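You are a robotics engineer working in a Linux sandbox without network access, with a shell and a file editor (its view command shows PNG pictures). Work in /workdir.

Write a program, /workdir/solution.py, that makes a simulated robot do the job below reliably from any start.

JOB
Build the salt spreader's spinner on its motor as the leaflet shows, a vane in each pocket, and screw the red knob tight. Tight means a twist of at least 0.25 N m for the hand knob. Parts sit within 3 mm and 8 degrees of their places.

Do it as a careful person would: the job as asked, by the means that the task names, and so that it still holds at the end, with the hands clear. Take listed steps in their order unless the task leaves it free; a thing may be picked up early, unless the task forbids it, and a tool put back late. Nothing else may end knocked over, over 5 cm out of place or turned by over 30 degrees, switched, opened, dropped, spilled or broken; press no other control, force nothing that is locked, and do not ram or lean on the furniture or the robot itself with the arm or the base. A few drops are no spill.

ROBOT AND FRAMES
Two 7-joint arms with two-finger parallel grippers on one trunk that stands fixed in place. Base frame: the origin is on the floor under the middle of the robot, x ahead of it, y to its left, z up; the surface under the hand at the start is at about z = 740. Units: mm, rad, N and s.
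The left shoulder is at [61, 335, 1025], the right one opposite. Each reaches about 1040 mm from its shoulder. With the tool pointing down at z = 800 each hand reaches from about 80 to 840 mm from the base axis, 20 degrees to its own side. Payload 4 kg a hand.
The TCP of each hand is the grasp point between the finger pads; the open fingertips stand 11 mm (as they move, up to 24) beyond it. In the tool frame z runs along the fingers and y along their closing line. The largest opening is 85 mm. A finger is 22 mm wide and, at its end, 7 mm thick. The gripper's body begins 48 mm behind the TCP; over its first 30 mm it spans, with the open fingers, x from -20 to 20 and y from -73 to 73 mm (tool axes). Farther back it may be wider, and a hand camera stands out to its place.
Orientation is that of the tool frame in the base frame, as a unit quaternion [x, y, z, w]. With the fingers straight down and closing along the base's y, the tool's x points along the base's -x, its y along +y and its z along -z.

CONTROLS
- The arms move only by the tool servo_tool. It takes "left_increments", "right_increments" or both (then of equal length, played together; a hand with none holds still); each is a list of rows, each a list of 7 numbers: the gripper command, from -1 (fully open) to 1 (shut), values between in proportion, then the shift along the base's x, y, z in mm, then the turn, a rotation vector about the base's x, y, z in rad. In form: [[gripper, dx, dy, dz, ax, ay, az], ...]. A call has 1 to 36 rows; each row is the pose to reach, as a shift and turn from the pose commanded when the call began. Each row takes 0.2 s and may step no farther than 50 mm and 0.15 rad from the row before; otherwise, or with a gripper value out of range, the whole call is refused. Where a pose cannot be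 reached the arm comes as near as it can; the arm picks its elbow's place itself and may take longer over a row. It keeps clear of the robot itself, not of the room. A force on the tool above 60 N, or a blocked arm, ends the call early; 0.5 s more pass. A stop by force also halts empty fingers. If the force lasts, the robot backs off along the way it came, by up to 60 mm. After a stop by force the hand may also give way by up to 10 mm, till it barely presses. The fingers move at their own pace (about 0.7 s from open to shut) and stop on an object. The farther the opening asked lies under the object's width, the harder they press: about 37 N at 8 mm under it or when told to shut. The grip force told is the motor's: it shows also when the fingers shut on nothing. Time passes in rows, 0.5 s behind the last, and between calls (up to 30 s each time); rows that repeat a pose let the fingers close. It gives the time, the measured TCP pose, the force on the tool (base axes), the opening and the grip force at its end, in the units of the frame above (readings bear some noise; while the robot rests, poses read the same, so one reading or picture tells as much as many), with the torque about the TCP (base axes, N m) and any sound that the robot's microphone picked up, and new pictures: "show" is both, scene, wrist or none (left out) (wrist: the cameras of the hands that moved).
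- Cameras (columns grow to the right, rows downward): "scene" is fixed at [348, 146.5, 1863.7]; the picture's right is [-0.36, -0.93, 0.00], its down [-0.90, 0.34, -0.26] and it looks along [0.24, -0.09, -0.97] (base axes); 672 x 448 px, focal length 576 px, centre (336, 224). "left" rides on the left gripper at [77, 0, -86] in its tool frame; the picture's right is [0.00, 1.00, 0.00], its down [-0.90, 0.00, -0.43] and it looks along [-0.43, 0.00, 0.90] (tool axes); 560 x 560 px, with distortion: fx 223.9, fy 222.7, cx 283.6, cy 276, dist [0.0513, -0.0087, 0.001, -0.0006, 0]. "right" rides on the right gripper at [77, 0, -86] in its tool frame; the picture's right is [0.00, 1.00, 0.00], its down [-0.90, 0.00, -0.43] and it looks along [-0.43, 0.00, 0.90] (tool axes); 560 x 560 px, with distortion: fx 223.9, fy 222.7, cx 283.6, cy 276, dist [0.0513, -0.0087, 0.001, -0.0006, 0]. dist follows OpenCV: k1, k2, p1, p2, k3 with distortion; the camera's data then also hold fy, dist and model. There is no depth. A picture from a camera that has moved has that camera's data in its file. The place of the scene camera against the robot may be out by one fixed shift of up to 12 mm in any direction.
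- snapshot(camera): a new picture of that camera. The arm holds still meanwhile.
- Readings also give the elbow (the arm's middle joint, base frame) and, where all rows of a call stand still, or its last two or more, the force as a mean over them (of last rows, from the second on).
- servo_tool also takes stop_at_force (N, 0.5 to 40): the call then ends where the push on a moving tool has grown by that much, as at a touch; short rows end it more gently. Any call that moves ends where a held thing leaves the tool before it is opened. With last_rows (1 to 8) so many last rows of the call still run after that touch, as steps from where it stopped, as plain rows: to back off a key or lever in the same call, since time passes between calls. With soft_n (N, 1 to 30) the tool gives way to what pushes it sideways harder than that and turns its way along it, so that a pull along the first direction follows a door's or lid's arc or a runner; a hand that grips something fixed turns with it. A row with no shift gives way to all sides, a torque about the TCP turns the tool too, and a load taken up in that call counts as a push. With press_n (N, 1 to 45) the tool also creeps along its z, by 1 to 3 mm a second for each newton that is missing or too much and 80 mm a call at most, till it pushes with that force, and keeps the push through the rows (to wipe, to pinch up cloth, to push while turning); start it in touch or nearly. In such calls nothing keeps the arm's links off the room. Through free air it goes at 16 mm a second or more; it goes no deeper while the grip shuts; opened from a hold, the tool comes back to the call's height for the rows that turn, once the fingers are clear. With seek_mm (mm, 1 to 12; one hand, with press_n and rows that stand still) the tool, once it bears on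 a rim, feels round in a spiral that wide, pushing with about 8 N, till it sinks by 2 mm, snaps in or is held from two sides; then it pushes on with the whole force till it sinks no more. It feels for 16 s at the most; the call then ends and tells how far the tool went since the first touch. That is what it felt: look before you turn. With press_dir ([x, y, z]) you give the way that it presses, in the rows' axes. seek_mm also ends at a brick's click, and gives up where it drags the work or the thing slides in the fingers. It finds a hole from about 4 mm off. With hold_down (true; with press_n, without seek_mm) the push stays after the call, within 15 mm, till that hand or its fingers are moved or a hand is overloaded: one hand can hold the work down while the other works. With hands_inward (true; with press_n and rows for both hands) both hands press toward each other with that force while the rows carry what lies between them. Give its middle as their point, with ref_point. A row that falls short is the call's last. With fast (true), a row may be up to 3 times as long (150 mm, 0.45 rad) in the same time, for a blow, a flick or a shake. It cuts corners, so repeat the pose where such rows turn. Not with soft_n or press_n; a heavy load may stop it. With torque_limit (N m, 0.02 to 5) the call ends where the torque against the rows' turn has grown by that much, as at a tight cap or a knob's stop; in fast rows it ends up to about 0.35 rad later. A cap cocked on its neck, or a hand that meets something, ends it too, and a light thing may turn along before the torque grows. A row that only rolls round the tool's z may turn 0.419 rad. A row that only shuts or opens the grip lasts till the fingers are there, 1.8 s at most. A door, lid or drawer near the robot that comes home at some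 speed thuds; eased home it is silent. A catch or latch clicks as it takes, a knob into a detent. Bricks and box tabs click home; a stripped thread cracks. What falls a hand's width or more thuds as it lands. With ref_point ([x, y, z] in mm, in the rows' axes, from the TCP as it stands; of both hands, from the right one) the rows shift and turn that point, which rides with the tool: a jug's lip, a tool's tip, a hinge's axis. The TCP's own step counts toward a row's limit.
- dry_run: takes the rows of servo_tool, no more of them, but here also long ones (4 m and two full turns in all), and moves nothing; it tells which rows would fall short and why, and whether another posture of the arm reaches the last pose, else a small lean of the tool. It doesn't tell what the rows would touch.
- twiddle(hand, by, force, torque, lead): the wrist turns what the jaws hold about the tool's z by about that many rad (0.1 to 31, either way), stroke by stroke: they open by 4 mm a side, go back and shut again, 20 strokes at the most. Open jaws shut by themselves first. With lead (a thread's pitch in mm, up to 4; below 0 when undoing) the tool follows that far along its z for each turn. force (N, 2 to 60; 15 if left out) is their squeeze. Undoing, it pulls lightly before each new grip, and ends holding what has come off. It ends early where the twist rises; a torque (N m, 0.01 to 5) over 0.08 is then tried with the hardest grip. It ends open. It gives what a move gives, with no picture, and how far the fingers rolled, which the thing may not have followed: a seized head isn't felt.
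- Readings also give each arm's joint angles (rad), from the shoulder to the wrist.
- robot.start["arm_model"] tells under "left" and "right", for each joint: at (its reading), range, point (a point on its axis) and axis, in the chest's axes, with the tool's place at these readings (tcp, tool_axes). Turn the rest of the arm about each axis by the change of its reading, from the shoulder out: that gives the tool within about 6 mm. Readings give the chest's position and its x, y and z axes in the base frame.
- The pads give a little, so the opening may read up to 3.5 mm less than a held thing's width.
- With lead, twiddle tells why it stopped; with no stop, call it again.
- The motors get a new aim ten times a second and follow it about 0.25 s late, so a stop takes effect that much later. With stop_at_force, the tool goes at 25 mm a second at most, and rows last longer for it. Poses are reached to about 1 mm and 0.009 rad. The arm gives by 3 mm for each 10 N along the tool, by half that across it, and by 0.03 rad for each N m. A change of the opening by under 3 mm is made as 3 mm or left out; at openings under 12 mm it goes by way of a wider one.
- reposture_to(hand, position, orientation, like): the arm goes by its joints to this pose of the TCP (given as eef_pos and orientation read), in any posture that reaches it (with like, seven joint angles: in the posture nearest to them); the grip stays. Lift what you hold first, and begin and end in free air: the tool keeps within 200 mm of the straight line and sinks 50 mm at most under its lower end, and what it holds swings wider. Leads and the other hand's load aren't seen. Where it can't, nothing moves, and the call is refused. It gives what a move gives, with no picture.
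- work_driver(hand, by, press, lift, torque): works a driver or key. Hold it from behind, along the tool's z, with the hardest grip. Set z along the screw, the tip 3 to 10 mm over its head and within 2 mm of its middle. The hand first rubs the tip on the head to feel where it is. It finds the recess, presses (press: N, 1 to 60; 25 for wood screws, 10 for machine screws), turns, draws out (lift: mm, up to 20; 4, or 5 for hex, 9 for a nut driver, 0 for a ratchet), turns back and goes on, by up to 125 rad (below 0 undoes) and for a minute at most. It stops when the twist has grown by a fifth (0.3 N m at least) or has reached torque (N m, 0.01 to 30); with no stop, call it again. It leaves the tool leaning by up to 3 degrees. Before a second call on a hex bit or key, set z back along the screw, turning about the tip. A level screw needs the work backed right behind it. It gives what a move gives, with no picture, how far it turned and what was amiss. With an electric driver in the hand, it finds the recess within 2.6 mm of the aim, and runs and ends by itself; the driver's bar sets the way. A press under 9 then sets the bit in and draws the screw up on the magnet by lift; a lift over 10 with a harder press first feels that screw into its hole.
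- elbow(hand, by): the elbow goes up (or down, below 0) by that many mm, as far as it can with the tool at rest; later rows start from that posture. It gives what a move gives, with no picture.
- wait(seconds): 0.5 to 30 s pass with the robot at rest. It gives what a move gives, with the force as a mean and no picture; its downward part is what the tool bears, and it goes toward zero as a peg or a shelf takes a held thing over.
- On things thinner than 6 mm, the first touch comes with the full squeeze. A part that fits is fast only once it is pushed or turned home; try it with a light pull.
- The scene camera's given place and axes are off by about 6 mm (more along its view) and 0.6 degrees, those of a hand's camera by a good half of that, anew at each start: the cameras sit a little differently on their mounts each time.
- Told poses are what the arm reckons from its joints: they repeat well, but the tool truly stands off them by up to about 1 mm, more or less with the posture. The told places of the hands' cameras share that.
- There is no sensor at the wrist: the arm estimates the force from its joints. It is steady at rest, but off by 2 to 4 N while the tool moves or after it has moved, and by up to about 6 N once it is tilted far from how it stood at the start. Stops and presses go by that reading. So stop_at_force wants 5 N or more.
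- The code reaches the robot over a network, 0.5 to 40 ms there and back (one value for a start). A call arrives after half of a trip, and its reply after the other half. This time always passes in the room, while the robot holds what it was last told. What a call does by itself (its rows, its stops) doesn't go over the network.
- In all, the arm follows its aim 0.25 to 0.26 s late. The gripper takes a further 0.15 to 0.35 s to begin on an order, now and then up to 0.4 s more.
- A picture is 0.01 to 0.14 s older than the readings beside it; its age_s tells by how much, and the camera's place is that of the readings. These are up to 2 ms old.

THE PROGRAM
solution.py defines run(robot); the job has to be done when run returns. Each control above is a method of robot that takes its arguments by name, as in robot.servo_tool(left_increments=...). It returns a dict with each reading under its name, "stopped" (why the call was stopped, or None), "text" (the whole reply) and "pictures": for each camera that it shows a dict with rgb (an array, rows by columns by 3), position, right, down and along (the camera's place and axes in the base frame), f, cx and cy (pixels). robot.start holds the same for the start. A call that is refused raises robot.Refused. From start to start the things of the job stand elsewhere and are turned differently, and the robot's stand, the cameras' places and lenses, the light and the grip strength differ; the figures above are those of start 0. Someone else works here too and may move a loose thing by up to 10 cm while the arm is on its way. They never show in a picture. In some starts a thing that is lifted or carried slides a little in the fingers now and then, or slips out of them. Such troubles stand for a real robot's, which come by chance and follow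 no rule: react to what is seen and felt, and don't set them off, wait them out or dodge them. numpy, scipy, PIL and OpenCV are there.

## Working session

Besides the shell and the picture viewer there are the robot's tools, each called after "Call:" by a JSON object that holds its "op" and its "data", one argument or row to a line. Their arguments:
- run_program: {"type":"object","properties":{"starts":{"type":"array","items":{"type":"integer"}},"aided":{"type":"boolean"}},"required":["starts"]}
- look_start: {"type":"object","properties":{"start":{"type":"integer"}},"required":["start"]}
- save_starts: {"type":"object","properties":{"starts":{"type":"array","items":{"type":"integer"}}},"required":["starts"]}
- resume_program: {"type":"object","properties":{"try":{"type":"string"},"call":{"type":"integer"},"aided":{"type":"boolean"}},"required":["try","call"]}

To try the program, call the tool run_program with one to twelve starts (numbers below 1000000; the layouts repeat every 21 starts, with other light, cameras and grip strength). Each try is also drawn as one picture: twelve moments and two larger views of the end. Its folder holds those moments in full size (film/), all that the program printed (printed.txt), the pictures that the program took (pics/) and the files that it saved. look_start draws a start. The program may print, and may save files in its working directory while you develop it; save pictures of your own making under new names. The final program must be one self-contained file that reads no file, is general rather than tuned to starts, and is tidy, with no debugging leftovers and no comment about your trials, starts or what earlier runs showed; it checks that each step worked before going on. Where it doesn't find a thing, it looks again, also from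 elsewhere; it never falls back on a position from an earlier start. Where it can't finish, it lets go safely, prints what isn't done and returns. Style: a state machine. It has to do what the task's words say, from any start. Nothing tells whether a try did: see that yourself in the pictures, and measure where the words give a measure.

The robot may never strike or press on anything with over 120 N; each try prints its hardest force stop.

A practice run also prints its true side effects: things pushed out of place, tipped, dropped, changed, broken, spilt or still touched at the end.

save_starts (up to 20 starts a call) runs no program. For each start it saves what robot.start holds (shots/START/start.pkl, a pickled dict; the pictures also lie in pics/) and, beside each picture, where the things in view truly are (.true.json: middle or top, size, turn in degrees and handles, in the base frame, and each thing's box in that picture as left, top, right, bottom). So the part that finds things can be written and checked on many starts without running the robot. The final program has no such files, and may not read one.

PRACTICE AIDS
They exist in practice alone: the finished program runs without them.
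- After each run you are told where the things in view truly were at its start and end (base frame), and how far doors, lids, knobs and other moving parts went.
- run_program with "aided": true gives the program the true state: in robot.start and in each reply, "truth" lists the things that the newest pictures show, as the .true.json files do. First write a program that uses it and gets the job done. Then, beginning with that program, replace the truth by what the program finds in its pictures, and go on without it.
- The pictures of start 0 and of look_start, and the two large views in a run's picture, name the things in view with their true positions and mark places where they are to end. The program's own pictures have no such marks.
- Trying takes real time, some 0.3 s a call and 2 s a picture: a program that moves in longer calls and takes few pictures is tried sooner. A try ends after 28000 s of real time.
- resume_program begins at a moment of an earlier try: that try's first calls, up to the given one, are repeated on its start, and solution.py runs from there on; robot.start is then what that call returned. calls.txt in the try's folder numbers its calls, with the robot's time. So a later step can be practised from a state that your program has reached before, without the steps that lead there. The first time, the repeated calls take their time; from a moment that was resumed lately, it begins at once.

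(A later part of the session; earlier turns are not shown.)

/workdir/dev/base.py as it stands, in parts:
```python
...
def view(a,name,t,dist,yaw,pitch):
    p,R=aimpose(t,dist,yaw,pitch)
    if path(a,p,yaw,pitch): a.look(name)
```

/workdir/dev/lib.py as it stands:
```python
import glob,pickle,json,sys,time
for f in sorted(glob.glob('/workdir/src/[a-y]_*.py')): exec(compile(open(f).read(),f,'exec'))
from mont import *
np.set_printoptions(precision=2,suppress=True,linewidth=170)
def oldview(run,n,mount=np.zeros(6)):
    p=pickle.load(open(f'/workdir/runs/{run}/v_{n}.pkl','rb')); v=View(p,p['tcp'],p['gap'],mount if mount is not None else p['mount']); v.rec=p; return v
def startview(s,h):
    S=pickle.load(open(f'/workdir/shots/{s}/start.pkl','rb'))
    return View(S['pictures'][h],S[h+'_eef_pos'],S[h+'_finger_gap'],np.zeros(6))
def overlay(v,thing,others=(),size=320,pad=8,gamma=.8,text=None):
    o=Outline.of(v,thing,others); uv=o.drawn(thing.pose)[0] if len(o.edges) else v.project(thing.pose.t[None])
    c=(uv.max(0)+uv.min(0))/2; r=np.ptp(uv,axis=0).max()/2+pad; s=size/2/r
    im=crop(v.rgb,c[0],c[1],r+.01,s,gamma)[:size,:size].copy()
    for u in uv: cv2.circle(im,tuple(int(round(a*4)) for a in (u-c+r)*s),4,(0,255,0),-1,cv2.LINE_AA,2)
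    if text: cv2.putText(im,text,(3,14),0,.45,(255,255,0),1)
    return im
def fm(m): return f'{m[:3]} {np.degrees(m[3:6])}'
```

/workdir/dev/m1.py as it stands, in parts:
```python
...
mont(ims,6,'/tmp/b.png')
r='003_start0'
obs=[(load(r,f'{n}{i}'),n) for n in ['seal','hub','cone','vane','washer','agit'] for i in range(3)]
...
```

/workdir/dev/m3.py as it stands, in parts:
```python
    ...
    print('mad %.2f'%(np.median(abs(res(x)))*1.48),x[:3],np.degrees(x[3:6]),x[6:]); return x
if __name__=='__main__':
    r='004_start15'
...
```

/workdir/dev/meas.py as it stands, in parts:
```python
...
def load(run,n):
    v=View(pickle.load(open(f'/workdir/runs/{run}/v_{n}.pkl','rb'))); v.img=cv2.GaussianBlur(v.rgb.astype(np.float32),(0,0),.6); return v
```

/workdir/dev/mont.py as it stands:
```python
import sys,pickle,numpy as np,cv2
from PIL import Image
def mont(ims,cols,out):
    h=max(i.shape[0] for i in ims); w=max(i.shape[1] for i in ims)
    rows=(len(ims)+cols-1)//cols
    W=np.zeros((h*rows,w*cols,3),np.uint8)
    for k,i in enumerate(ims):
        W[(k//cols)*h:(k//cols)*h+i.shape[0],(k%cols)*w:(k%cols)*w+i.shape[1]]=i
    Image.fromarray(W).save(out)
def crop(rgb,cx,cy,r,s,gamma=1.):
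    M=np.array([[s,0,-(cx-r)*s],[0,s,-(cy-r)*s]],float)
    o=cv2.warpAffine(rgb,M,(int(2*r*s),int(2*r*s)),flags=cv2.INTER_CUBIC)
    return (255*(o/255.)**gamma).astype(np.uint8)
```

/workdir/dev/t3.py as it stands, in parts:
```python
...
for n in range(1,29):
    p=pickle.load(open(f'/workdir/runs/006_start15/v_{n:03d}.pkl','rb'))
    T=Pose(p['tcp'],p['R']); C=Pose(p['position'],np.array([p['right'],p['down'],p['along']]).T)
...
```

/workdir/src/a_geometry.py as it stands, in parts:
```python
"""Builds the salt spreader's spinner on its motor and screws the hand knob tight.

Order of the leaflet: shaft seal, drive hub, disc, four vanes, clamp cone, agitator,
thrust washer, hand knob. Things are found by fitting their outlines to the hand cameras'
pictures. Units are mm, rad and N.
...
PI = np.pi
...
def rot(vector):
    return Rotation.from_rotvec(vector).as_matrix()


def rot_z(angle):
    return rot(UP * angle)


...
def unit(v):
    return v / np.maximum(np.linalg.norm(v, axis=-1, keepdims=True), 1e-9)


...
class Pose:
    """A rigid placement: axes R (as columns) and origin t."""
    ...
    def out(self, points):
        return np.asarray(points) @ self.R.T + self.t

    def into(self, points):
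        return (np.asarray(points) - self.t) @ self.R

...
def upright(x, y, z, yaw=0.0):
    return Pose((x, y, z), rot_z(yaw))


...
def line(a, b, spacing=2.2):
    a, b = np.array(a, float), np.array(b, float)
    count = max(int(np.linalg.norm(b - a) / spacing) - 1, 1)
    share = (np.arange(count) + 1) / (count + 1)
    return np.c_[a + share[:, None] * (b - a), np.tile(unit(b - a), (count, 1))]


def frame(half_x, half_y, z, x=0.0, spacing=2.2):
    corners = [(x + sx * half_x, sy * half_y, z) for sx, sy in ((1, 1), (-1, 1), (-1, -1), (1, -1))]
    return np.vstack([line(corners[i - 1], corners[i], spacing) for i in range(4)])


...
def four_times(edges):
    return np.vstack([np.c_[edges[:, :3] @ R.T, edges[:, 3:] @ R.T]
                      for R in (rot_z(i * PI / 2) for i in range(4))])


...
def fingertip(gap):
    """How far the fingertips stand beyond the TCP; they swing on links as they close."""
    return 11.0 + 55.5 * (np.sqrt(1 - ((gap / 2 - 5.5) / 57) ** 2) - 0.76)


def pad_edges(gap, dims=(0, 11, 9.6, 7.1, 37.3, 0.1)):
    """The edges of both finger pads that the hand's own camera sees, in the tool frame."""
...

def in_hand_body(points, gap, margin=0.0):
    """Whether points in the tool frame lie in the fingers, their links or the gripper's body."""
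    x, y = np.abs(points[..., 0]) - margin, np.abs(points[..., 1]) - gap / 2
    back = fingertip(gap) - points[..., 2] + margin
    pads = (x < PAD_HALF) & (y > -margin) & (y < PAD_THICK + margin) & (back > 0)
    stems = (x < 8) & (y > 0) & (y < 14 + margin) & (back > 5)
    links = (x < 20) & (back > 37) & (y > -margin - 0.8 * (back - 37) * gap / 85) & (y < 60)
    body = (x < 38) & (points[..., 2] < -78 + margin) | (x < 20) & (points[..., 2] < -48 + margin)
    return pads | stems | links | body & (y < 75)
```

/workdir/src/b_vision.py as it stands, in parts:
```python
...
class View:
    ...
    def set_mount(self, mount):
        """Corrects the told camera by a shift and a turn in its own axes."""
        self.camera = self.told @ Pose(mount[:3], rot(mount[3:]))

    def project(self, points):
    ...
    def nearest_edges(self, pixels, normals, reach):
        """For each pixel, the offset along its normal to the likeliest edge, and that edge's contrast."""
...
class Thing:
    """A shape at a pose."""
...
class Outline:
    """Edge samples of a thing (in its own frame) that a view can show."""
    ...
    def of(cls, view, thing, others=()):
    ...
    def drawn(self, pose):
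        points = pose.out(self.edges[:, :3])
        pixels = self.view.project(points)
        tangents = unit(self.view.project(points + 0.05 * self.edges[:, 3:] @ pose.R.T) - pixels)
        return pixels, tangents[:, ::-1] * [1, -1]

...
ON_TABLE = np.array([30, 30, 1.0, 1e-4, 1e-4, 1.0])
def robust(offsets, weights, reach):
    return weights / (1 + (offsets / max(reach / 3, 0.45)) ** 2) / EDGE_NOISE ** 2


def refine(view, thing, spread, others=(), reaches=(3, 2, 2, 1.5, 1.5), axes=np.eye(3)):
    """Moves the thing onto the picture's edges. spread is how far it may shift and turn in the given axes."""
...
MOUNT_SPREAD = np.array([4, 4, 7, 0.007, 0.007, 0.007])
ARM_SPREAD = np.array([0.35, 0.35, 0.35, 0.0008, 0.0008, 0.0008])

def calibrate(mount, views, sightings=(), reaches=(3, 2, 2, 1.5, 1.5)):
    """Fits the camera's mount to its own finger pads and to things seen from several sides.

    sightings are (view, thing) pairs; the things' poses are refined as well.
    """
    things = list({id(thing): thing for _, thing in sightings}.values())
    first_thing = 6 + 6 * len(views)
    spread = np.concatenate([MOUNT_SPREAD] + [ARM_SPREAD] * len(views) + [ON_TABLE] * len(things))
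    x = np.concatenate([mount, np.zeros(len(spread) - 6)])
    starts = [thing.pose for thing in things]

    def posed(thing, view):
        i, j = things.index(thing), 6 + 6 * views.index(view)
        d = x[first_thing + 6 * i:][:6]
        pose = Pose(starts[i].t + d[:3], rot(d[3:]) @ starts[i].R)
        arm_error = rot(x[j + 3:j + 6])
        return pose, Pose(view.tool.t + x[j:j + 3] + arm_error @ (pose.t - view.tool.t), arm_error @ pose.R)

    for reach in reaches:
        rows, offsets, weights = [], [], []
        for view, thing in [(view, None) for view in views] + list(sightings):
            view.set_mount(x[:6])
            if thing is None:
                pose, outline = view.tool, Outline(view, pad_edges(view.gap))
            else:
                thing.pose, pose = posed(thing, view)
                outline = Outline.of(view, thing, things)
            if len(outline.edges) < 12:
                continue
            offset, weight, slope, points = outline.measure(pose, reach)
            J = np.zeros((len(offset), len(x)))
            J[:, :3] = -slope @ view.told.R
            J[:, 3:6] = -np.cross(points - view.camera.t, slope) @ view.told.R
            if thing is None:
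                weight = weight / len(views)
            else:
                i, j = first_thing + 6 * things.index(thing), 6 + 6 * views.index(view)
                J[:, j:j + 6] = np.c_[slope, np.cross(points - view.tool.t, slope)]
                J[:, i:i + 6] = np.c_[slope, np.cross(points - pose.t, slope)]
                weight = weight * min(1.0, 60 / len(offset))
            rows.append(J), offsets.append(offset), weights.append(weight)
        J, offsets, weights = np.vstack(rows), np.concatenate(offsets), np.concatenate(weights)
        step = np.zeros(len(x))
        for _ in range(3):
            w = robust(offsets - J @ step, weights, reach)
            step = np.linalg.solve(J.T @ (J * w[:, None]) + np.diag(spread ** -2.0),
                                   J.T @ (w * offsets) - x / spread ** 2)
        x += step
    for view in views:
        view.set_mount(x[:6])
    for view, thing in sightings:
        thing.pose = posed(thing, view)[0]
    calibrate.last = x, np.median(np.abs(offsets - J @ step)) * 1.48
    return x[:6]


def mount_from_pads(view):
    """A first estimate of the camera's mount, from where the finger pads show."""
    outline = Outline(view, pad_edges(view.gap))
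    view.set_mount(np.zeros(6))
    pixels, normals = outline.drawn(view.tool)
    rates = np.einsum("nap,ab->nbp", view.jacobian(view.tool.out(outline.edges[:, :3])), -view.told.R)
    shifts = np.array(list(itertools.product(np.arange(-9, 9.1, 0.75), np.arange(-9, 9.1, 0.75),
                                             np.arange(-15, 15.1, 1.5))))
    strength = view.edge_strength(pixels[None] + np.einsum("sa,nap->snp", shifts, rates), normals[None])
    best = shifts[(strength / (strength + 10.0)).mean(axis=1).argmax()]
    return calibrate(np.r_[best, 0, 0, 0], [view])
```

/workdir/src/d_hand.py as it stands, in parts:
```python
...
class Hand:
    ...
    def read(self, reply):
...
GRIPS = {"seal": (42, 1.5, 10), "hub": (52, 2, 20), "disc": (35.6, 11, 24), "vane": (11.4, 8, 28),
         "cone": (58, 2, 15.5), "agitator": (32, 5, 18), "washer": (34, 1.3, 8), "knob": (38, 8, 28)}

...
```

View /tmp/m.png

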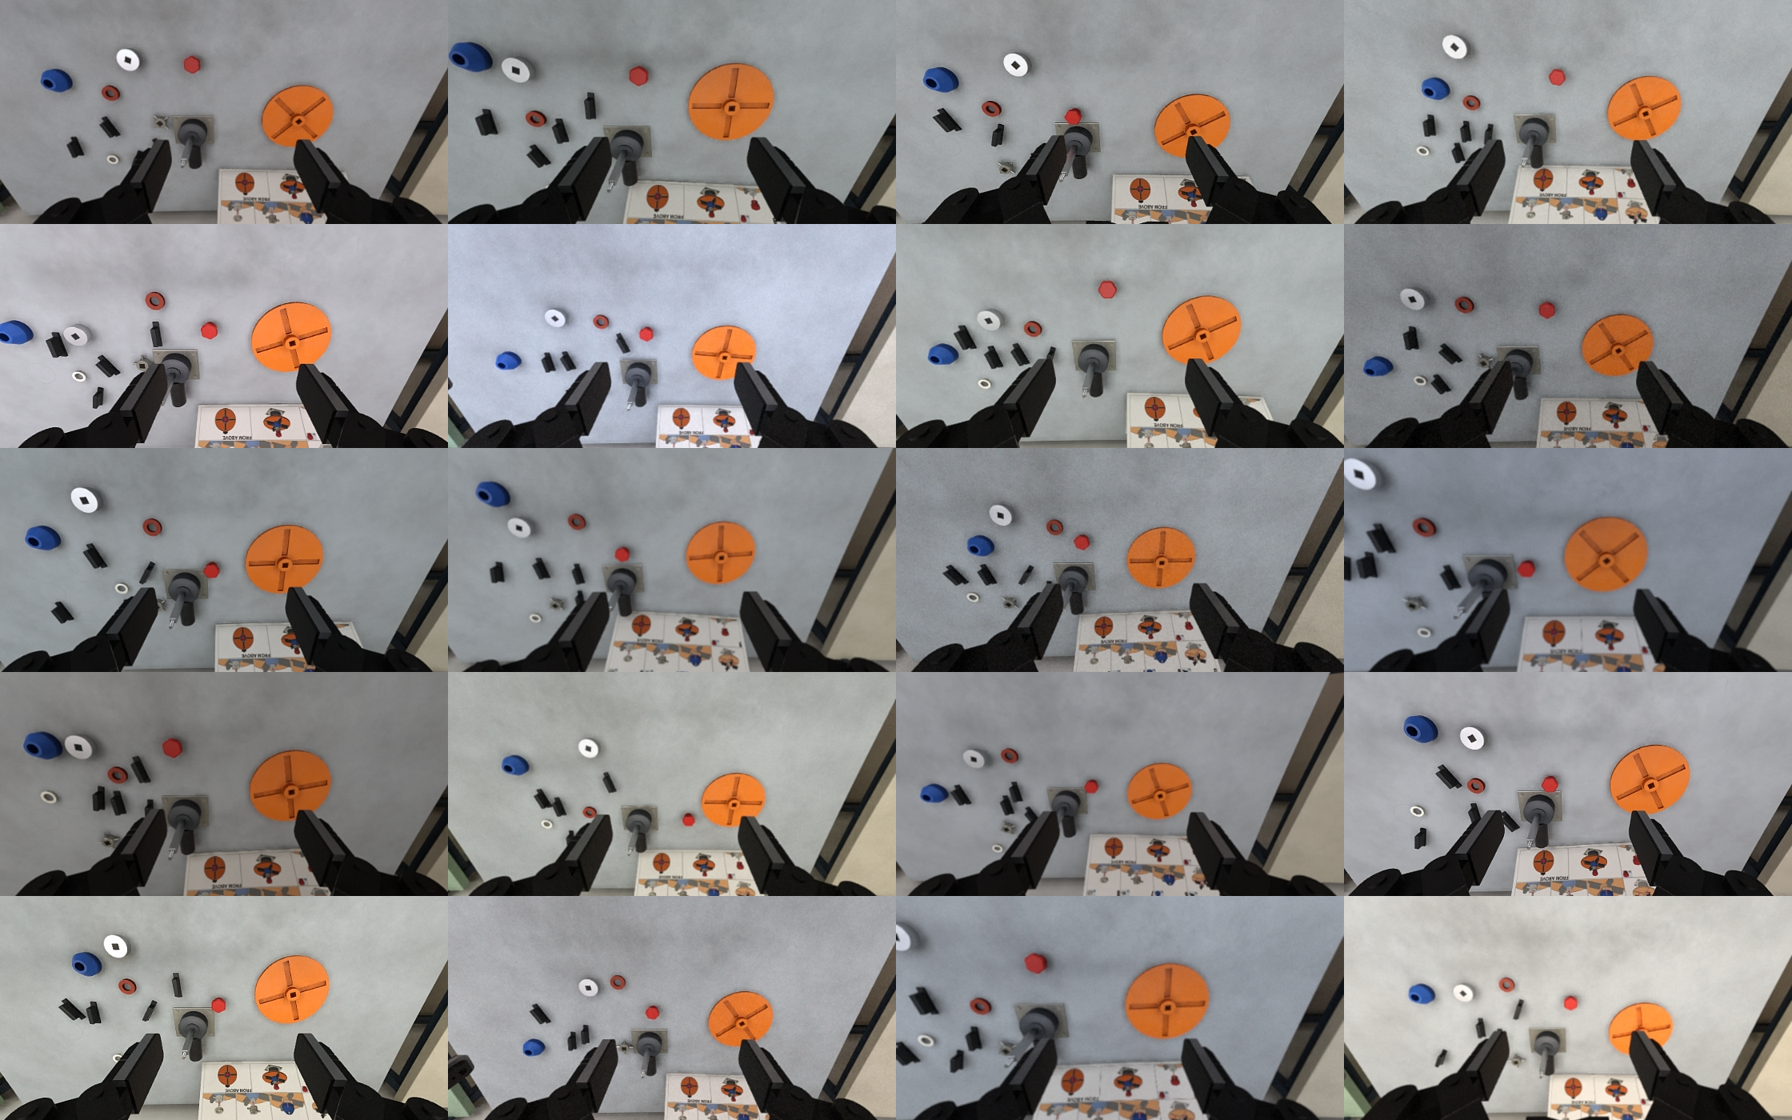

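```bash
cd /workdir/dev; cat > fitdims.py <<'E'
from lib import *
from scipy.optimize import least_squares
def bundle(groups, builders, dims, free, reaches=(3,2,1.5,1.5,1.2), padd=None, padfree=None, verbose=True):
    """groups: list of dict(mount, views, sightings[(view,thing)]). builders: kind->f(d)->edges (fixed count). dims: kind->dict"""
    things=list({id(t):t for g in groups for _,t in g['s']}.values())
    keys=[(k,n) for k in dims for n in dims[k] if n in free.get(k,())]
    for reach in reaches:
        obs=[]
        for gi,g in enumerate(groups):
            for v in g['v']: v.set_mount(g['m'])
            for v,t in [(v,None) for v in g['v']]+g['s']:
                if t is None:
                    E=pad_edges(v.gap,padd); pose=v.tool; idx=np.arange(len(E))
                else:
                    pose=t.pose; E=builders[t.kind](dims[t.kind],pose.into(v.camera.t))
                    sh=t.shape; old=(sh.edges,sh.flanks); sh.edges,sh.flanks=E,()
                    o=Outline.of(v,t,[x for _,x in g['s'] if _ is v]); sh.edges,sh.flanks=old
                    idx=np.array([i for i,e in enumerate(E) if (np.abs(o.edges-e).sum(1)<1e-9).any()],int)
                if len(idx)<8: continue
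                o=Outline(v,E[idx]); px,nr=o.drawn(pose); off,c=v.nearest_edges(px,nr,reach); w=np.clip((c-2.5)/12,0,1)
                obs.append((gi,v,t,idx,nr,px+nr*off[:,None],np.sqrt(w*(0.3 if t is None else min(1,100/len(idx)))),pose.into(v.camera.t)))
        views=[v for g in groups for v in g['v']]
        n0=6*len(groups); n1=n0+6*len(views); n2=n1+4*len(things); n3=n2+len(keys)
        def unpack(x):
            d={k:dict(dims[k]) for k in dims}
            for (k,n),a in zip(keys,x[n2:n3]): d[k][n]+=a
            return d,np.array(padd)+x[n3:]
        def res(x):
            d,pd=unpack(x); out=[]
            for gi,v,t,idx,nr,q,w,eye in obs:
                v.set_mount(groups[gi]['m']+x[6*gi:6*gi+6])
                if t is None: P=v.tool.out(pad_edges(v.gap,pd)[idx,:3])
                else:
                    a=x[n1+4*things.index(t):][:4]; j=x[n0+6*views.index(v):][:6]
                    P=Pose(t.pose.t+a[:3],rot_z(a[3])@t.pose.R).out(builders[t.kind](d[t.kind],eye)[idx,:3])
                    P=v.tool.t+j[:3]+(P-v.tool.t)@rot(j[3:]).T
                r=((v.project(P)-q)*nr).sum(1); c=max(reach/3,.45)
                out.append(w*np.sign(r)*c*np.sqrt(np.log1p((r/c)**2))/.5)
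            ms=np.concatenate([(g['m']+x[6*i:6*i+6])/MOUNT_SPREAD for i,g in enumerate(groups)])
            tz=[(t.pose.t[2]+x[n1+4*i+2]-getattr(t,'z0',740))/getattr(t,'zs',1.) for i,t in enumerate(things)]
            return np.concatenate(out+[ms,x[n0:n1]/np.tile(ARM_SPREAD,len(views)),tz,x[n1:n2]/30,x[n2:n3]/5,x[n3:]/np.array(padfree)])
        sc=np.concatenate([np.tile([1,1,1,.005,.005,.005],len(groups)+len(views)),np.tile([1,1,1,.02],len(things)),np.ones(len(keys)+len(padd))])
        r=least_squares(res,np.zeros(len(sc)),x_scale=sc,max_nfev=6); x=r.x
        d,padd=unpack(x)
        for k in dims: dims[k].update(d[k])
        for i,g in enumerate(groups): g['m']=g['m']+x[6*i:6*i+6]
        for i,t in enumerate(things): a=x[n1+4*i:][:4]; t.pose=Pose(t.pose.t+a[:3],rot_z(a[3])@t.pose.R)
    C=np.sqrt(np.diag(np.linalg.pinv(r.jac.T@r.jac)))
    for g in groups:
        for v in g['v']: v.set_mount(g['m'])
        print('mount',fm(g['m']))
    for t in things: print(t.kind,t.pose.t,np.degrees(t.pose.yaw).round(2))
    print('  '.join(f'{k}.{n}={dims[k][n]:.2f}±{s:.2f}' for (k,n),s in zip(keys,C[n2:n3])))
    print('pads',padd,C[n3:]); return padd
def ln(a,b,n):
    a,b=np.array(a,float),np.array(b,float); s=(np.arange(n)+1)/(n+1); return np.c_[a+s[:,None]*(b-a),np.tile(unit(b-a),(n,1))]
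def rg(r,z,n):
    a=(np.arange(n)+.5)*2*PI/n; return np.c_[r*np.cos(a),r*np.sin(a),z+0*a,-np.sin(a),np.cos(a),0*a]
def fr(hx,hy,z,nx,ny,x=0): return np.vstack([ln((x-hx,s*hy,z),(x+hx,s*hy,z),nx) for s in(-1,1)]+[ln((x+s*hx,-hy,z),(x+s*hx,hy,z),ny) for s in(-1,1)])
def ps(hx,hy,z0,z1,n): return np.vstack([ln((a*hx,b*hy,z0),(a*hx,b*hy,z1),n) for a in(-1,1) for b in(-1,1)])
def fl(r0,z0,r1,z1,e,n):
    c=np.clip((r0+(r1-r0)*(e[2]-z0)/(z1-z0))/np.hypot(e[0],e[1]),-1,1); b=np.arctan2(e[1],e[0])
    return np.vstack([ln((r0*np.cos(a),r0*np.sin(a),z0),(r1*np.cos(a),r1*np.sin(a),z1),n) for a in(b+np.arccos(c),b-np.arccos(c))])
B={'motor':lambda d,e:np.vstack([fr(d['px'],d['py'],d['pz'],20,24),rg(d['G'],d['pz'],50),rg(d['G2'],d['gz'],50),fl(d['G'],5,d['G'],35,e,8),rg(d['c'],d['cz'],30),ps(d['h'],d['h'],47,136,22),fr(d['h'],d['h'],d['sz'],5,5)])}
if __name__=='__main__':
    G=[]
    for run,ns in [('006_start15',['001','002','003','004','005']),('006_start15',['016','017','018','019','020']),('003_start0',['motor0','motor1','motor2','motor3'])]:
        V=[oldview(run,n) for n in ns]
        if ns[0]=='016':V=V
        t=Thing('motor',upright(660,0,740)); m=mount_from_pads(V[0]); print(run,'pads',fm(m))
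        m=calibrate(m,V,[(v,t) for v in V],(8,6,4,3,2,2,1.5,1.5)); print(fm(m),t.pose.t,calibrate.last[1])
        G.append(dict(m=m,v=V,s=[(v,t) for v in V]))
    dims={'motor':dict(px=49.5,py=59.4,pz=4.5,G=40.7,G2=40.7,gz=36,c=20,cz=43,h=7,sz=137.5)}
    bundle(G,B,dims,{'motor':dims['motor'].keys()},padd=(0,11,9.6,7.1,37.3,0.1),padfree=[1e-3,1e-3,1,1,1,1e-3])
    mont([overlay(v,t,size=440) for g in G[:2] for v,t in g['s'][:4]],4,'/tmp/m.png')
E
time python fitdims.py
```

```text
006_start15 pads [ 0.69  2.27 -7.73] [ 0.66 -0.09  0.14]
[ 0.52  1.8  -8.46] [ 0.01 -0.05  0.11] [660.62  -0.78 739.4 ] 0.3900928166056483
006_start15 pads [2.96 0.04 0.29] [ 0.53  0.12 -0.09]
[ 3.32  0.41 -1.51] [ 0.1  -0.14 -0.23] [659.44   0.26 740.31] 0.2652822948718358
003_start0 pads [ 3.49 -2.64  1.43] [ 0.36 -0.18 -0.25]
[ 4.51 -1.83 -0.36] [ 0.17 -0.56 -0.03] [659.12  -0.97 740.03] 0.41913187576391153
mount [ 0.57  0.05 -8.21] [-0.22 -0.05  0.12]
mount [ 3.3  -1.48 -1.33] [-0.17 -0.15 -0.27]
mount [ 4.61 -3.5  -0.12] [-0.   -0.59  0.  ]
motor [660.79  -0.61 738.7 ] 0.06
motor [659.6    0.21 739.13] 0.0
motor [658.83  -0.98 739.71] -0.4
motor.px=49.63±0.11  motor.py=59.83±0.12  motor.pz=3.84±0.77  motor.G=40.20±5.00  motor.G2=40.92±0.09  motor.gz=35.30±0.72  motor.c=20.60±0.16  motor.cz=41.19±0.74  motor.h=7.02±0.05  motor.sz=137.94±0.65
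pads [-0.   11.    8.93  8.   35.27  0.1 ] [0.   0.   0.12 0.09 0.11 0.  ]
real	0m22.578s
user	0m26.442s
sys	0m0.199s
```

View /tmp/m.png

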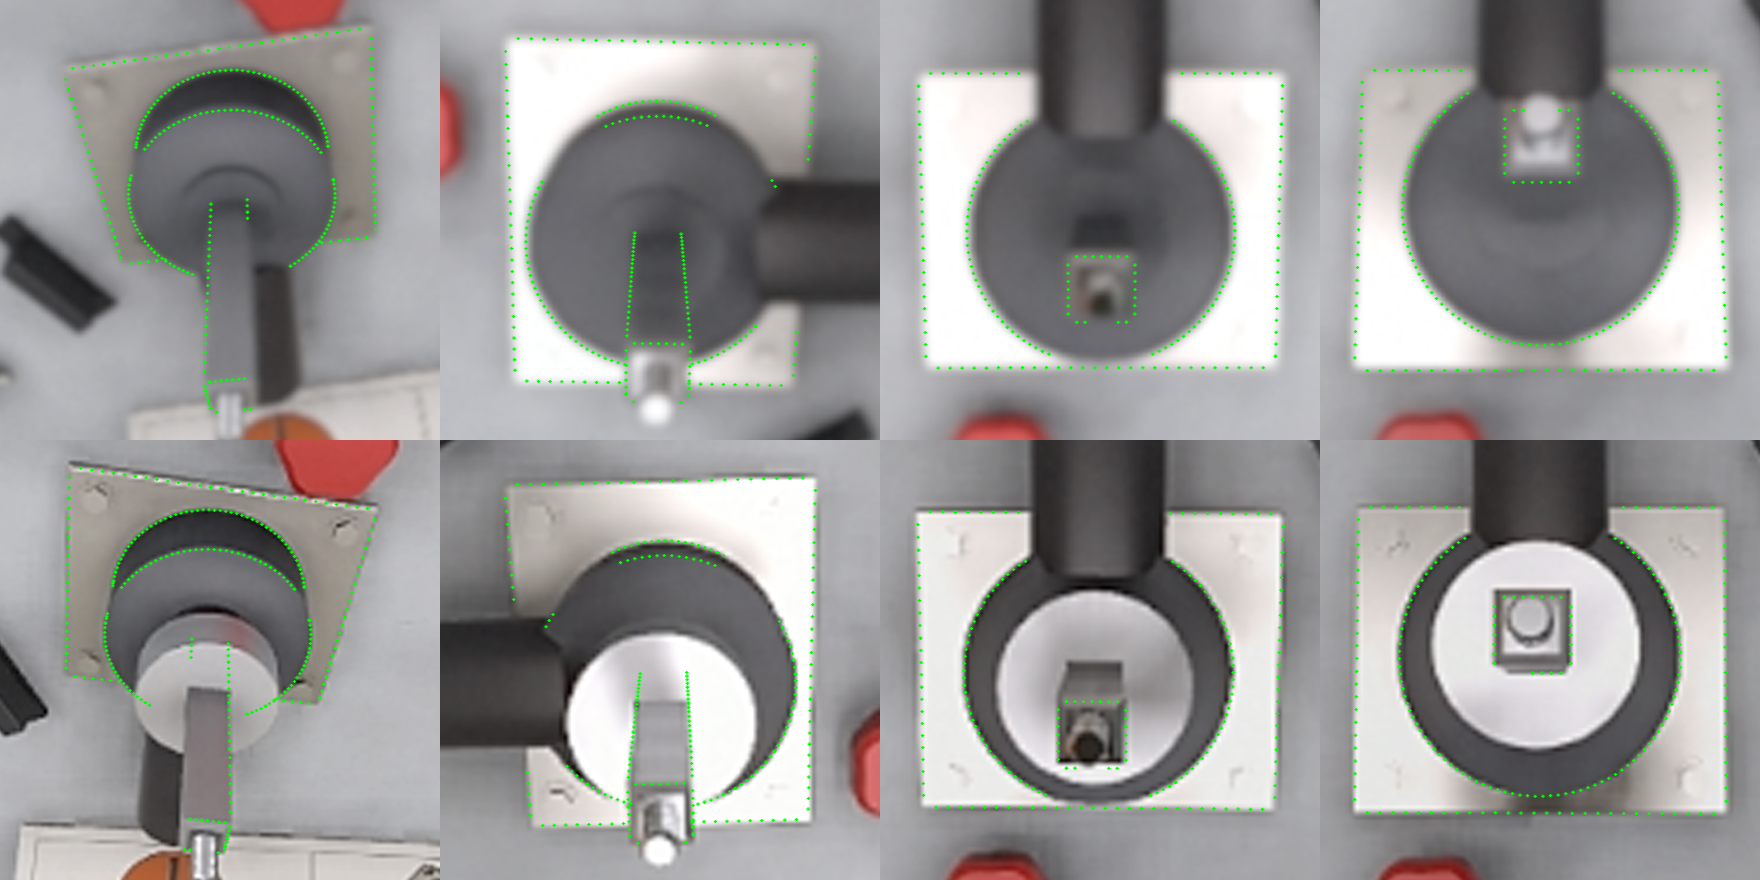

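```bash
cd /workdir/dev; cat > t4.py <<'E'
from fitdims import *
import fitdims
G=[]
for run,ns,extra in [('006_start15',['001','002','003','004','005'],[('006','seal'),('011','hub')]),('006_start15',['016','017','018','019','020'],[('021','knob'),('023','disc')])]:
    V=[oldview(run,n) for n in ns]
    t=Thing('motor',upright(660,0,740)); m=mount_from_pads(V[0])
    m=calibrate(m,V,[(v,t) for v in V],(8,6,4,3,2,2,1.5,1.5))
    G.append(dict(m=m,v=V,s=[(v,t) for v in V]))
    if ns[0]=='016':
        # disc on table seen in several
        tr=[x for x in V[0].rec['truth'] or [] if 'disc' in x['name']]
        d=Thing('disc',upright(580,290,740,0))
        T=json.load(open('/workdir/shots/15/pics/000_left.true.json'))['things']
        tr=[x for x in T if 'disc' in x['name']][0]; d=Thing('disc',upright(*tr['centre'][:2],740,np.radians(tr['yaw'])))
        v=oldview(run,'023',m); refine(v,d,ON_TABLE); G[-1]['v'].append(v); G[-1]['s']+=[(x,d) for x in G[-1]['v']]
B['disc']=lambda d,e:np.vstack([rg(d['R'],d['t'],100),rg(d['b'],24,30),four_times(fr(d['L'],d['W'],d['t'],16,4,d['c']))])
dims={'motor':dict(px=49.6,py=59.8,pz=4,G=40.9,G2=40.9,gz=35.5,c=20,cz=41,h=7,sz=137.5),'disc':dict(R=99.4,t=9,b=17.8,L=35,W=7.5,c=55.8)}
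pe=pad_edges
fitdims.pad_edges=lambda g,d:pe(g,d)[:4]
bundle(G,B,dims,{k:dims[k].keys() for k in dims},padd=(0,11,9.6,7.1,37.3,0.1),padfree=[1e-3]*6)
ims=[]
for n in ['016','021','022','024']:
    v=oldview('006_start15',n,G[1]['m']); uv=v.project(v.tool.out(pe(v.gap)[:,:3])); uv=uv[uv[:,0]>283]
    c=(uv.max(0)+uv.min(0))/2; r=55; s=4; im=crop(v.rgb,c[0],c[1],r,s,.5).copy()
    for u in uv: cv2.circle(im,tuple(int(round(a*4)) for a in (u-c+r)*s),3,(0,255,0),-1,cv2.LINE_AA,2)
    ims.append(im)
for run,n,m in [('006_start15','016',G[1]['m']),('004_start15','motor7',G[1]['m']),('004_start15','motor8',G[1]['m']),('006_start15','020',G[1]['m'])]:
    v=oldview(run,n,m); t=G[1]['s'][0][1]; c=v.project(t.pose.out([0,0,145])); r=30; s=7.3; im=crop(v.rgb,c[0],c[1],r,s,.8).copy()
    for u in v.project(t.pose.out(np.vstack([fr(7,7,137,3,3),fr(5.5,5.5,143,2,2),rg(4,157,10)])[:,:3])): cv2.circle(im,tuple(int(round(a*4)) for a in (u-c+r)*s),5,(0,255,0),-1,cv2.LINE_AA,2)
    ims.append(im)
mont(ims,4,'/tmp/m.png')
E
time python t4.py
```

```text
mount [-1.34  3.04 -6.87] [ 0.19  0.28 -0.05]
mount [ 3.55  1.59 -0.63] [ 0.3  -0.18 -0.27]
motor [660.5   -0.96 739.67] 0.27
motor [659.43   0.32 740.34] -0.02
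disc [580.41 289.58 739.42] -58.64
motor.px=49.33±0.12  motor.py=59.50±0.14  motor.pz=3.48±0.84  motor.G=39.86±5.00  motor.G2=40.67±0.10  motor.gz=35.26±0.85  motor.c=20.16±0.18  motor.cz=40.56±0.95  motor.h=6.99±0.06  motor.sz=137.96±0.85  disc.R=99.60±0.18  disc.t=9.29±0.22  disc.b=17.62±0.10  disc.L=34.93±0.11  disc.W=7.48±0.04  disc.c=55.94±0.14
pads [ 0.  11.   9.6  7.1 37.3  0.1] [0. 0. 0. 0. 0. 0.]
real	0m28.261s
user	0m32.330s
sys	0m0.282s
```

View /tmp/m.png

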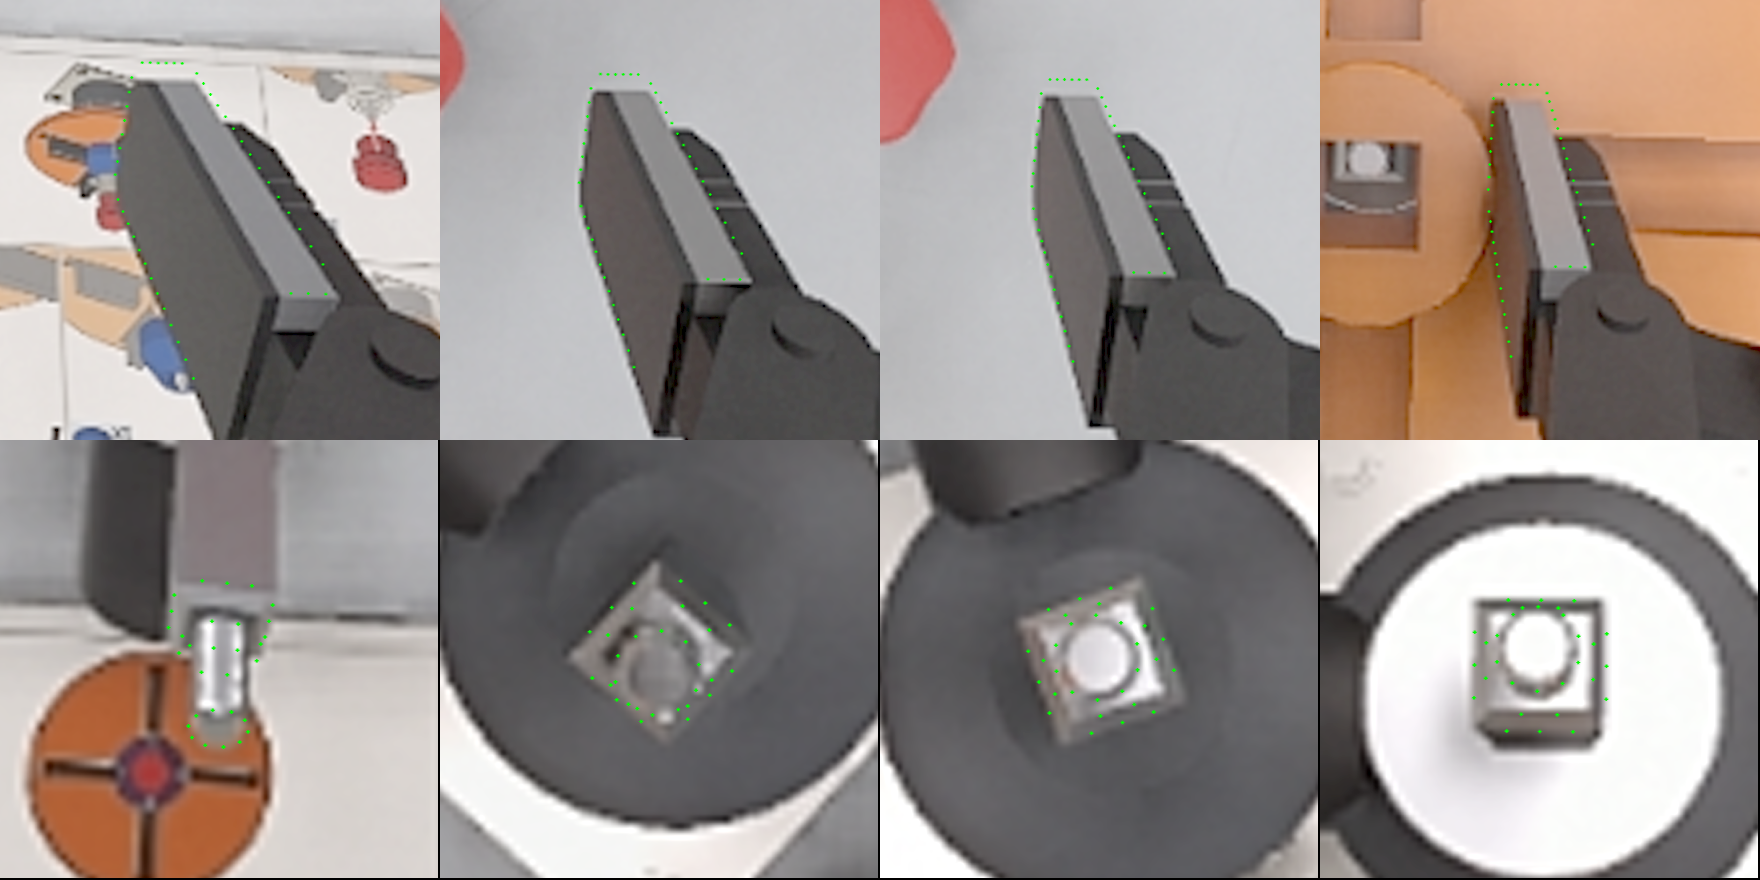

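```bash
cd /workdir/dev; cat > padfit.py <<'E'
from lib import *
import inspect
src=open('/workdir/src/b_vision.py').read(); src=src[src.index('def calibrate'):src.index('def mount_from_pads')]
src=src.replace('def calibrate(','def cal2(').replace("[ON_TABLE] * len(things))","[getattr(t,'spread',ON_TABLE) for t in things]+[np.full(6,1e-3)])")
src=src.replace("pad_edges(view.gap)","pad_edges(view.gap,PD)")
src=src.replace("                weight = weight / len(views)\n","""                weight = weight / len(views)
                e0=pad_edges(view.gap,PD)
                for k in range(6):
                    e1=pad_edges(view.gap,PD+1e-4*np.eye(6)[k]); J[:,-6+k]=(((e1-e0)[:,:3]@view.tool.R.T)*slope).sum(1)/1e-4
""")
src=src.replace("    calibrate.last = x,","""    w=robust(offsets - J @ step, weights, reach); r=offsets-J@step
    P=spread**-2.0; P[-6:]=0; H=J.T@(J*w[:,None])+np.diag(P); g=J.T@(w*r)-x*P
    K=np.linalg.solve(H[:-6,:-6],H[:-6,-6:]); cal2.H=H[-6:,-6:]-H[-6:,:-6]@K; cal2.g=g[-6:]-K.T@g[:-6]; cal2.K=K[:6]
    cal2.sd=np.sqrt(np.diag(np.linalg.inv(H[:-6,:-6])))[:6]
    calibrate.last = x,""")
exec(src)
def pad_edges(gap, d):
    from fitdims import ln
    tip, near, far = fingertip(gap) + d[0], d[1], -d[2]; edges = []
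    for side in (-1, 1):
        inner, outer = side * (gap / 2 + d[5]), side * (gap / 2 + d[5] + d[3])
        edges += [ln((near, inner+side, tip), (near, outer, tip), 6), ln((near, inner, tip), (far, inner, tip),8), ln((far, inner, tip), (far, inner, tip - 30),13),
                  ln((near, outer, tip), (near, outer, tip - 33),15), ln((near, inner + 1.5*side, tip - d[4]), (near, outer, tip - d[4]), 3)]
    return np.vstack(edges)
MOUNT_SPREAD=np.array([2.5,2.5,4.5,.006,.006,.006])
KIND={'shaft seal':'seal','drive hub':'hub','spinner disc':'disc','spinner vane':'vane','clamp cone':'cone','salt agitator':'agitator','thrust washer':'washer','hand knob':'knob'}
G=[]
import lib
for s in range(20):
    T=json.load(open(f'/workdir/shots/{s}/pics/000_left.true.json'))['things']
    for h in('left','right'):
        v=startview(s,h); m=lib.mount_from_pads(v); S=[]
        for x in T:
            if KIND[x['name']] in('disc','hub','seal'):
                t=Thing(KIND[x['name']],upright(*x['centre'][:2],740,np.radians(x['yaw']))); t.spread=np.array([1.5,1.5,.7,1e-4,1e-4,.02]); t.p0=t.pose; S.append((v,t))
        G.append([m,[v],S])
for run,ns in [('006_start15',['001','002','003','004','005']),('006_start15',['016','017','018','019','020']),('003_start0',['motor0','motor1','motor2','motor3'])]:
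    V=[oldview(run,n) for n in ns]; t=Thing('motor',upright(660,0,740)); m=lib.mount_from_pads(V[0]); m=lib.calibrate(m,V,[(v,t) for v in V],(8,6,4,3,2,2,1.5,1.5)); t.p0=Pose([*t.pose.t[:2],740],t.pose.R)
    G.append([m,V,[(v,t) for v in V]])
PD=np.array([0,11,9.6,7.1,37.3,0.1])
for it in range(6):
    H=np.diag(np.array([2,.5,1,1,2,.5])**-2.); g=H@(np.array([0,11,11,7,37.5,0])-PD); Ks=[]; mad=[]
    for q in G:
        for v,t in q[2]: t.pose=t.p0
        q[0]=cal2(q[0],q[1],q[2],(3,2,1.5,1.5)); H+=cal2.H; g+=cal2.g; Ks.append(cal2.K); mad.append(calibrate.last[1])
    d=np.linalg.solve(H,g); PD=PD+d
    for q,K in zip(G,Ks): q[0]=q[0]-K@d
    M=np.array([q[0] for q in G[:40]]); print(PD,np.sqrt(np.diag(np.linalg.inv(H))),'mean',fm(M.mean(0)),'sd',fm(M.std(0)),np.mean(mad).round(3))
for q in G[30:32]+G[40:]: print(fm(q[0]),q[2][0][1].pose.t)
print(fm(cal2.sd))
E
time python padfit.py
```

```text
Traceback (most recent call last):
  File "/workdir/dev/padfit.py", line 34, in <module>
    if KIND[x['name']] in('disc','hub','seal'):
       ~~~~^^^^^^^^^^^
KeyError: 'leaflet'

real	0m6.012s
user	0m5.072s
sys	0m0.924s
```

```bash
cd /workdir/dev; python - <<'E'
import json,glob
for s in range(20):
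    L={}
    for c in ('scene','left','right'):
        for x in json.load(open(f'/workdir/shots/{s}/pics/000_{c}.true.json'))['things']:
            if x['name'] not in ('shaft seal','drive hub','spinner disc','spinner vane','clamp cone','salt agitator','thrust washer','hand knob'): L[x['name']]={k:v for k,v in x.items() if k!='box'}
    print(s,L)
E
sed -i "s/if KIND\[x\['name'\]\] in/if KIND.get(x['name']) in/" padfit.py; time python padfit.py
```

```text
0 {}
1 {}
2 {}
3 {}
4 {}
5 {}
6 {}
7 {}
8 {}
9 {}
10 {}
11 {}
12 {}
13 {}
14 {}
15 {}
16 {}
17 {}
18 {'leaflet': {'name': 'leaflet', 'centre': [896.0, 195.0, 873.0], 'size': [420.0, 193.0, 265.0], 'yaw': -88.0, 'tilt': 0, 'foot_top_z': [740.0, 1005.0]}}
19 {}
[-2.51 10.89  9.75  7.21 36.77 -0.25] [0.55 0.35 0.46 0.05 0.21 0.23] mean [ 0.26  0.39 -0.33] [-0.02 -0.01 -0.02] sd [1.97 2.23 3.88] [0.21 0.2  0.2 ] 0.308
[-2.93 10.71  9.74  7.37 36.24 -0.35] [0.55 0.35 0.46 0.05 0.21 0.23] mean [ 0.26  0.7  -0.63] [-0.02 -0.01 -0.02] sd [2.   2.22 3.77] [0.17 0.2  0.19] 0.263
[-3.03 10.43  9.53  7.68 35.6  -0.49] [0.55 0.35 0.46 0.05 0.21 0.23] mean [ 0.28  0.81 -0.71] [-0.01 -0.01  0.01] sd [2.   2.13 3.69] [0.16 0.2  0.19] 0.257
[-3.24 10.1   9.25  8.05 34.86 -0.65] [0.55 0.35 0.46 0.05 0.2  0.23] mean [ 0.29  0.93 -0.83] [ 0.01 -0.01  0.01] sd [2.   2.09 3.65] [0.17 0.2  0.19] 0.255
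[-3.3  10.01  9.13  8.19 34.63 -0.69] [0.55 0.36 0.46 0.05 0.19 0.23] mean [ 0.27  0.88 -0.79] [ 0. -0.  0.] sd [2.02 2.1  3.66] [0.17 0.2  0.19] 0.253
[-3.25 10.01  9.09  8.22 34.58 -0.69] [0.55 0.36 0.45 0.05 0.19 0.23] mean [ 0.27  0.8  -0.78] [-0.01 -0.    0.  ] sd [2.02 2.1  3.66] [0.17 0.2  0.19] 0.246
[ 3.81  1.44 -2.21] [ 0.15 -0.35 -0.16] [ 592.67 -165.91  739.87]
[ 0.66  2.88 -8.94] [ 0.12 -0.11  0.07] [ 592.98 -165.22  739.61]
[ 0.5   3.06 -8.97] [ 0.18 -0.05  0.06] [660.44  -0.86 739.73]
[ 3.27  1.56 -2.28] [ 0.22 -0.14 -0.23] [659.23   0.44 741.01]
[ 4.18 -0.86 -1.06] [ 0.15 -0.48 -0.16] [659.48  -0.91 740.93]
[0.3  0.17 0.1 ] [0.09 0.12 0.07]
real	0m40.748s
user	0m46.714s
sys	0m0.868s
```

```bash
cd /workdir; python - <<'E'
p='src/a_geometry.py'; s=open(p).read()
a=s.index('def pad_edges'); b=s.index('def in_hand_body')
s=s[:a]+'''def pad_edges(gap):
    """The edges of both open finger pads as the hand's own camera sees them, in the tool frame."""
    tip, near, far = fingertip(gap) - 3.25, 10.0, -9.1
    edges = []
    for side in (-1, 1):
        inner, outer = side * (gap / 2 - 0.7), side * (gap / 2 + 7.5)
        edges += [line((near, inner + side, tip), (near, outer, tip), 1.0),
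                  line((near, inner, tip), (far, inner, tip)),
                  line((far, inner, tip), (far, inner, tip - 30)),
                  line((near, outer, tip), (near, outer, tip - 33)),
                  line((near, inner + 1.5 * side, tip - 34.6), (near, outer, tip - 34.6), 1.4)]
    return np.vstack(edges)


'''+s[b:]
open(p,'w').write(s)
E
cd dev; cat > t5.py <<'E'
from lib import *
ims=[]
for s,h in [(15,'left'),(15,'right'),(0,'left'),(0,'right'),(3,'left'),(7,'right'),(11,'left'),(19,'left')]:
    v=startview(s,h); m=mount_from_pads(v); print(s,h,fm(m)); uv=v.project(v.tool.out(pad_edges(v.gap)[:,:3])); uv=uv[uv[:,0]>283]
    c=(uv.max(0)+uv.min(0))/2; r=55; s=4; im=crop(v.rgb,c[0],c[1],r,s,.5).copy()
    for u in uv: cv2.circle(im,tuple(int(round(a*4)) for a in (u-c+r)*s),3,(0,255,0),-1,cv2.LINE_AA,2)
    ims.append(im)
mont(ims,4,'/tmp/m.png')
E
python t5.py
```

```text
15 left [ 3.59  1.59 -2.24] [ 0.22 -0.26 -0.18]
15 right [ 0.47  3.56 -9.09] [ 0.46 -0.03  0.04]
0 left [-4.1  -0.04 -4.83] [0.01 0.19 0.08]
0 right [ 3.66 -0.67 -1.13] [ 0.23 -0.26 -0.21]
3 left [ 1.9   0.03 -1.08] [-0.14  0.09 -0.18]
7 right [-1.52 -2.68  5.62] [-0.31  0.04 -0.09]
11 left [-1.25  0.09 -3.33] [0.4  0.38 0.02]
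19 left [ 0.96  3.37 -6.79] [ 0.35  0.16 -0.01]
```

View /tmp/m.png

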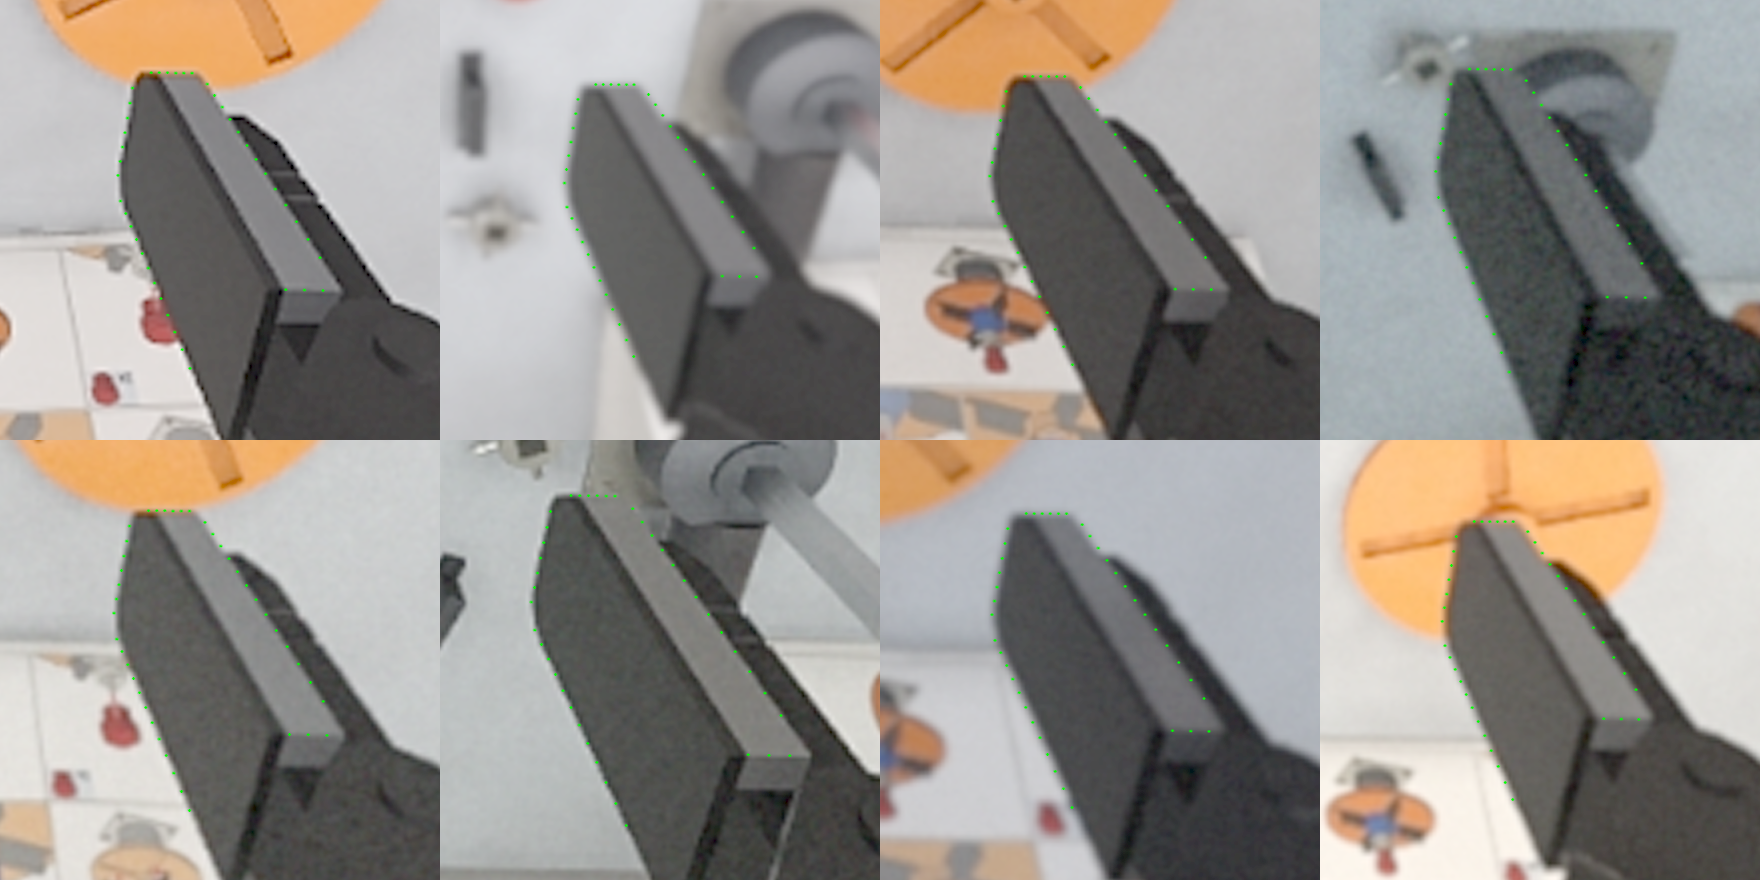

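```bash
cd /workdir/dev; cat > t2.py <<'E'
from lib import *
ims=[oldview('003_start0',f'leaf{n}').rgb for n in (0,1,3,5)]+[oldview('006_start15',n).rgb for n in ('018','002')]
for n in (0,1,3,5):
    v=oldview('003_start0',f'leaf{n}'); print(v.camera.t,v.camera.R[:,2],v.rec.get('side'))
mont(ims,3,'/tmp/m.png')
E
python t2.py; grep -h -o '"name": "leaflet"[^}]*' ../runs/*/*.txt ../runs/*/pics/*.json | head; grep -i leaflet ../runs/*/printed.txt | head -3
```

```text
[ 677.22  195.49 1042.36] [ 0.78  0.   -0.63] None
[ 745.23  298.86 1019.34] [ 0.78 -0.   -0.62] None
[ 744.13   89.14 1019.49] [ 0.78  0.   -0.62] None
[714.73 195.42 969.39] [ 0.78 -0.   -0.63] None
```

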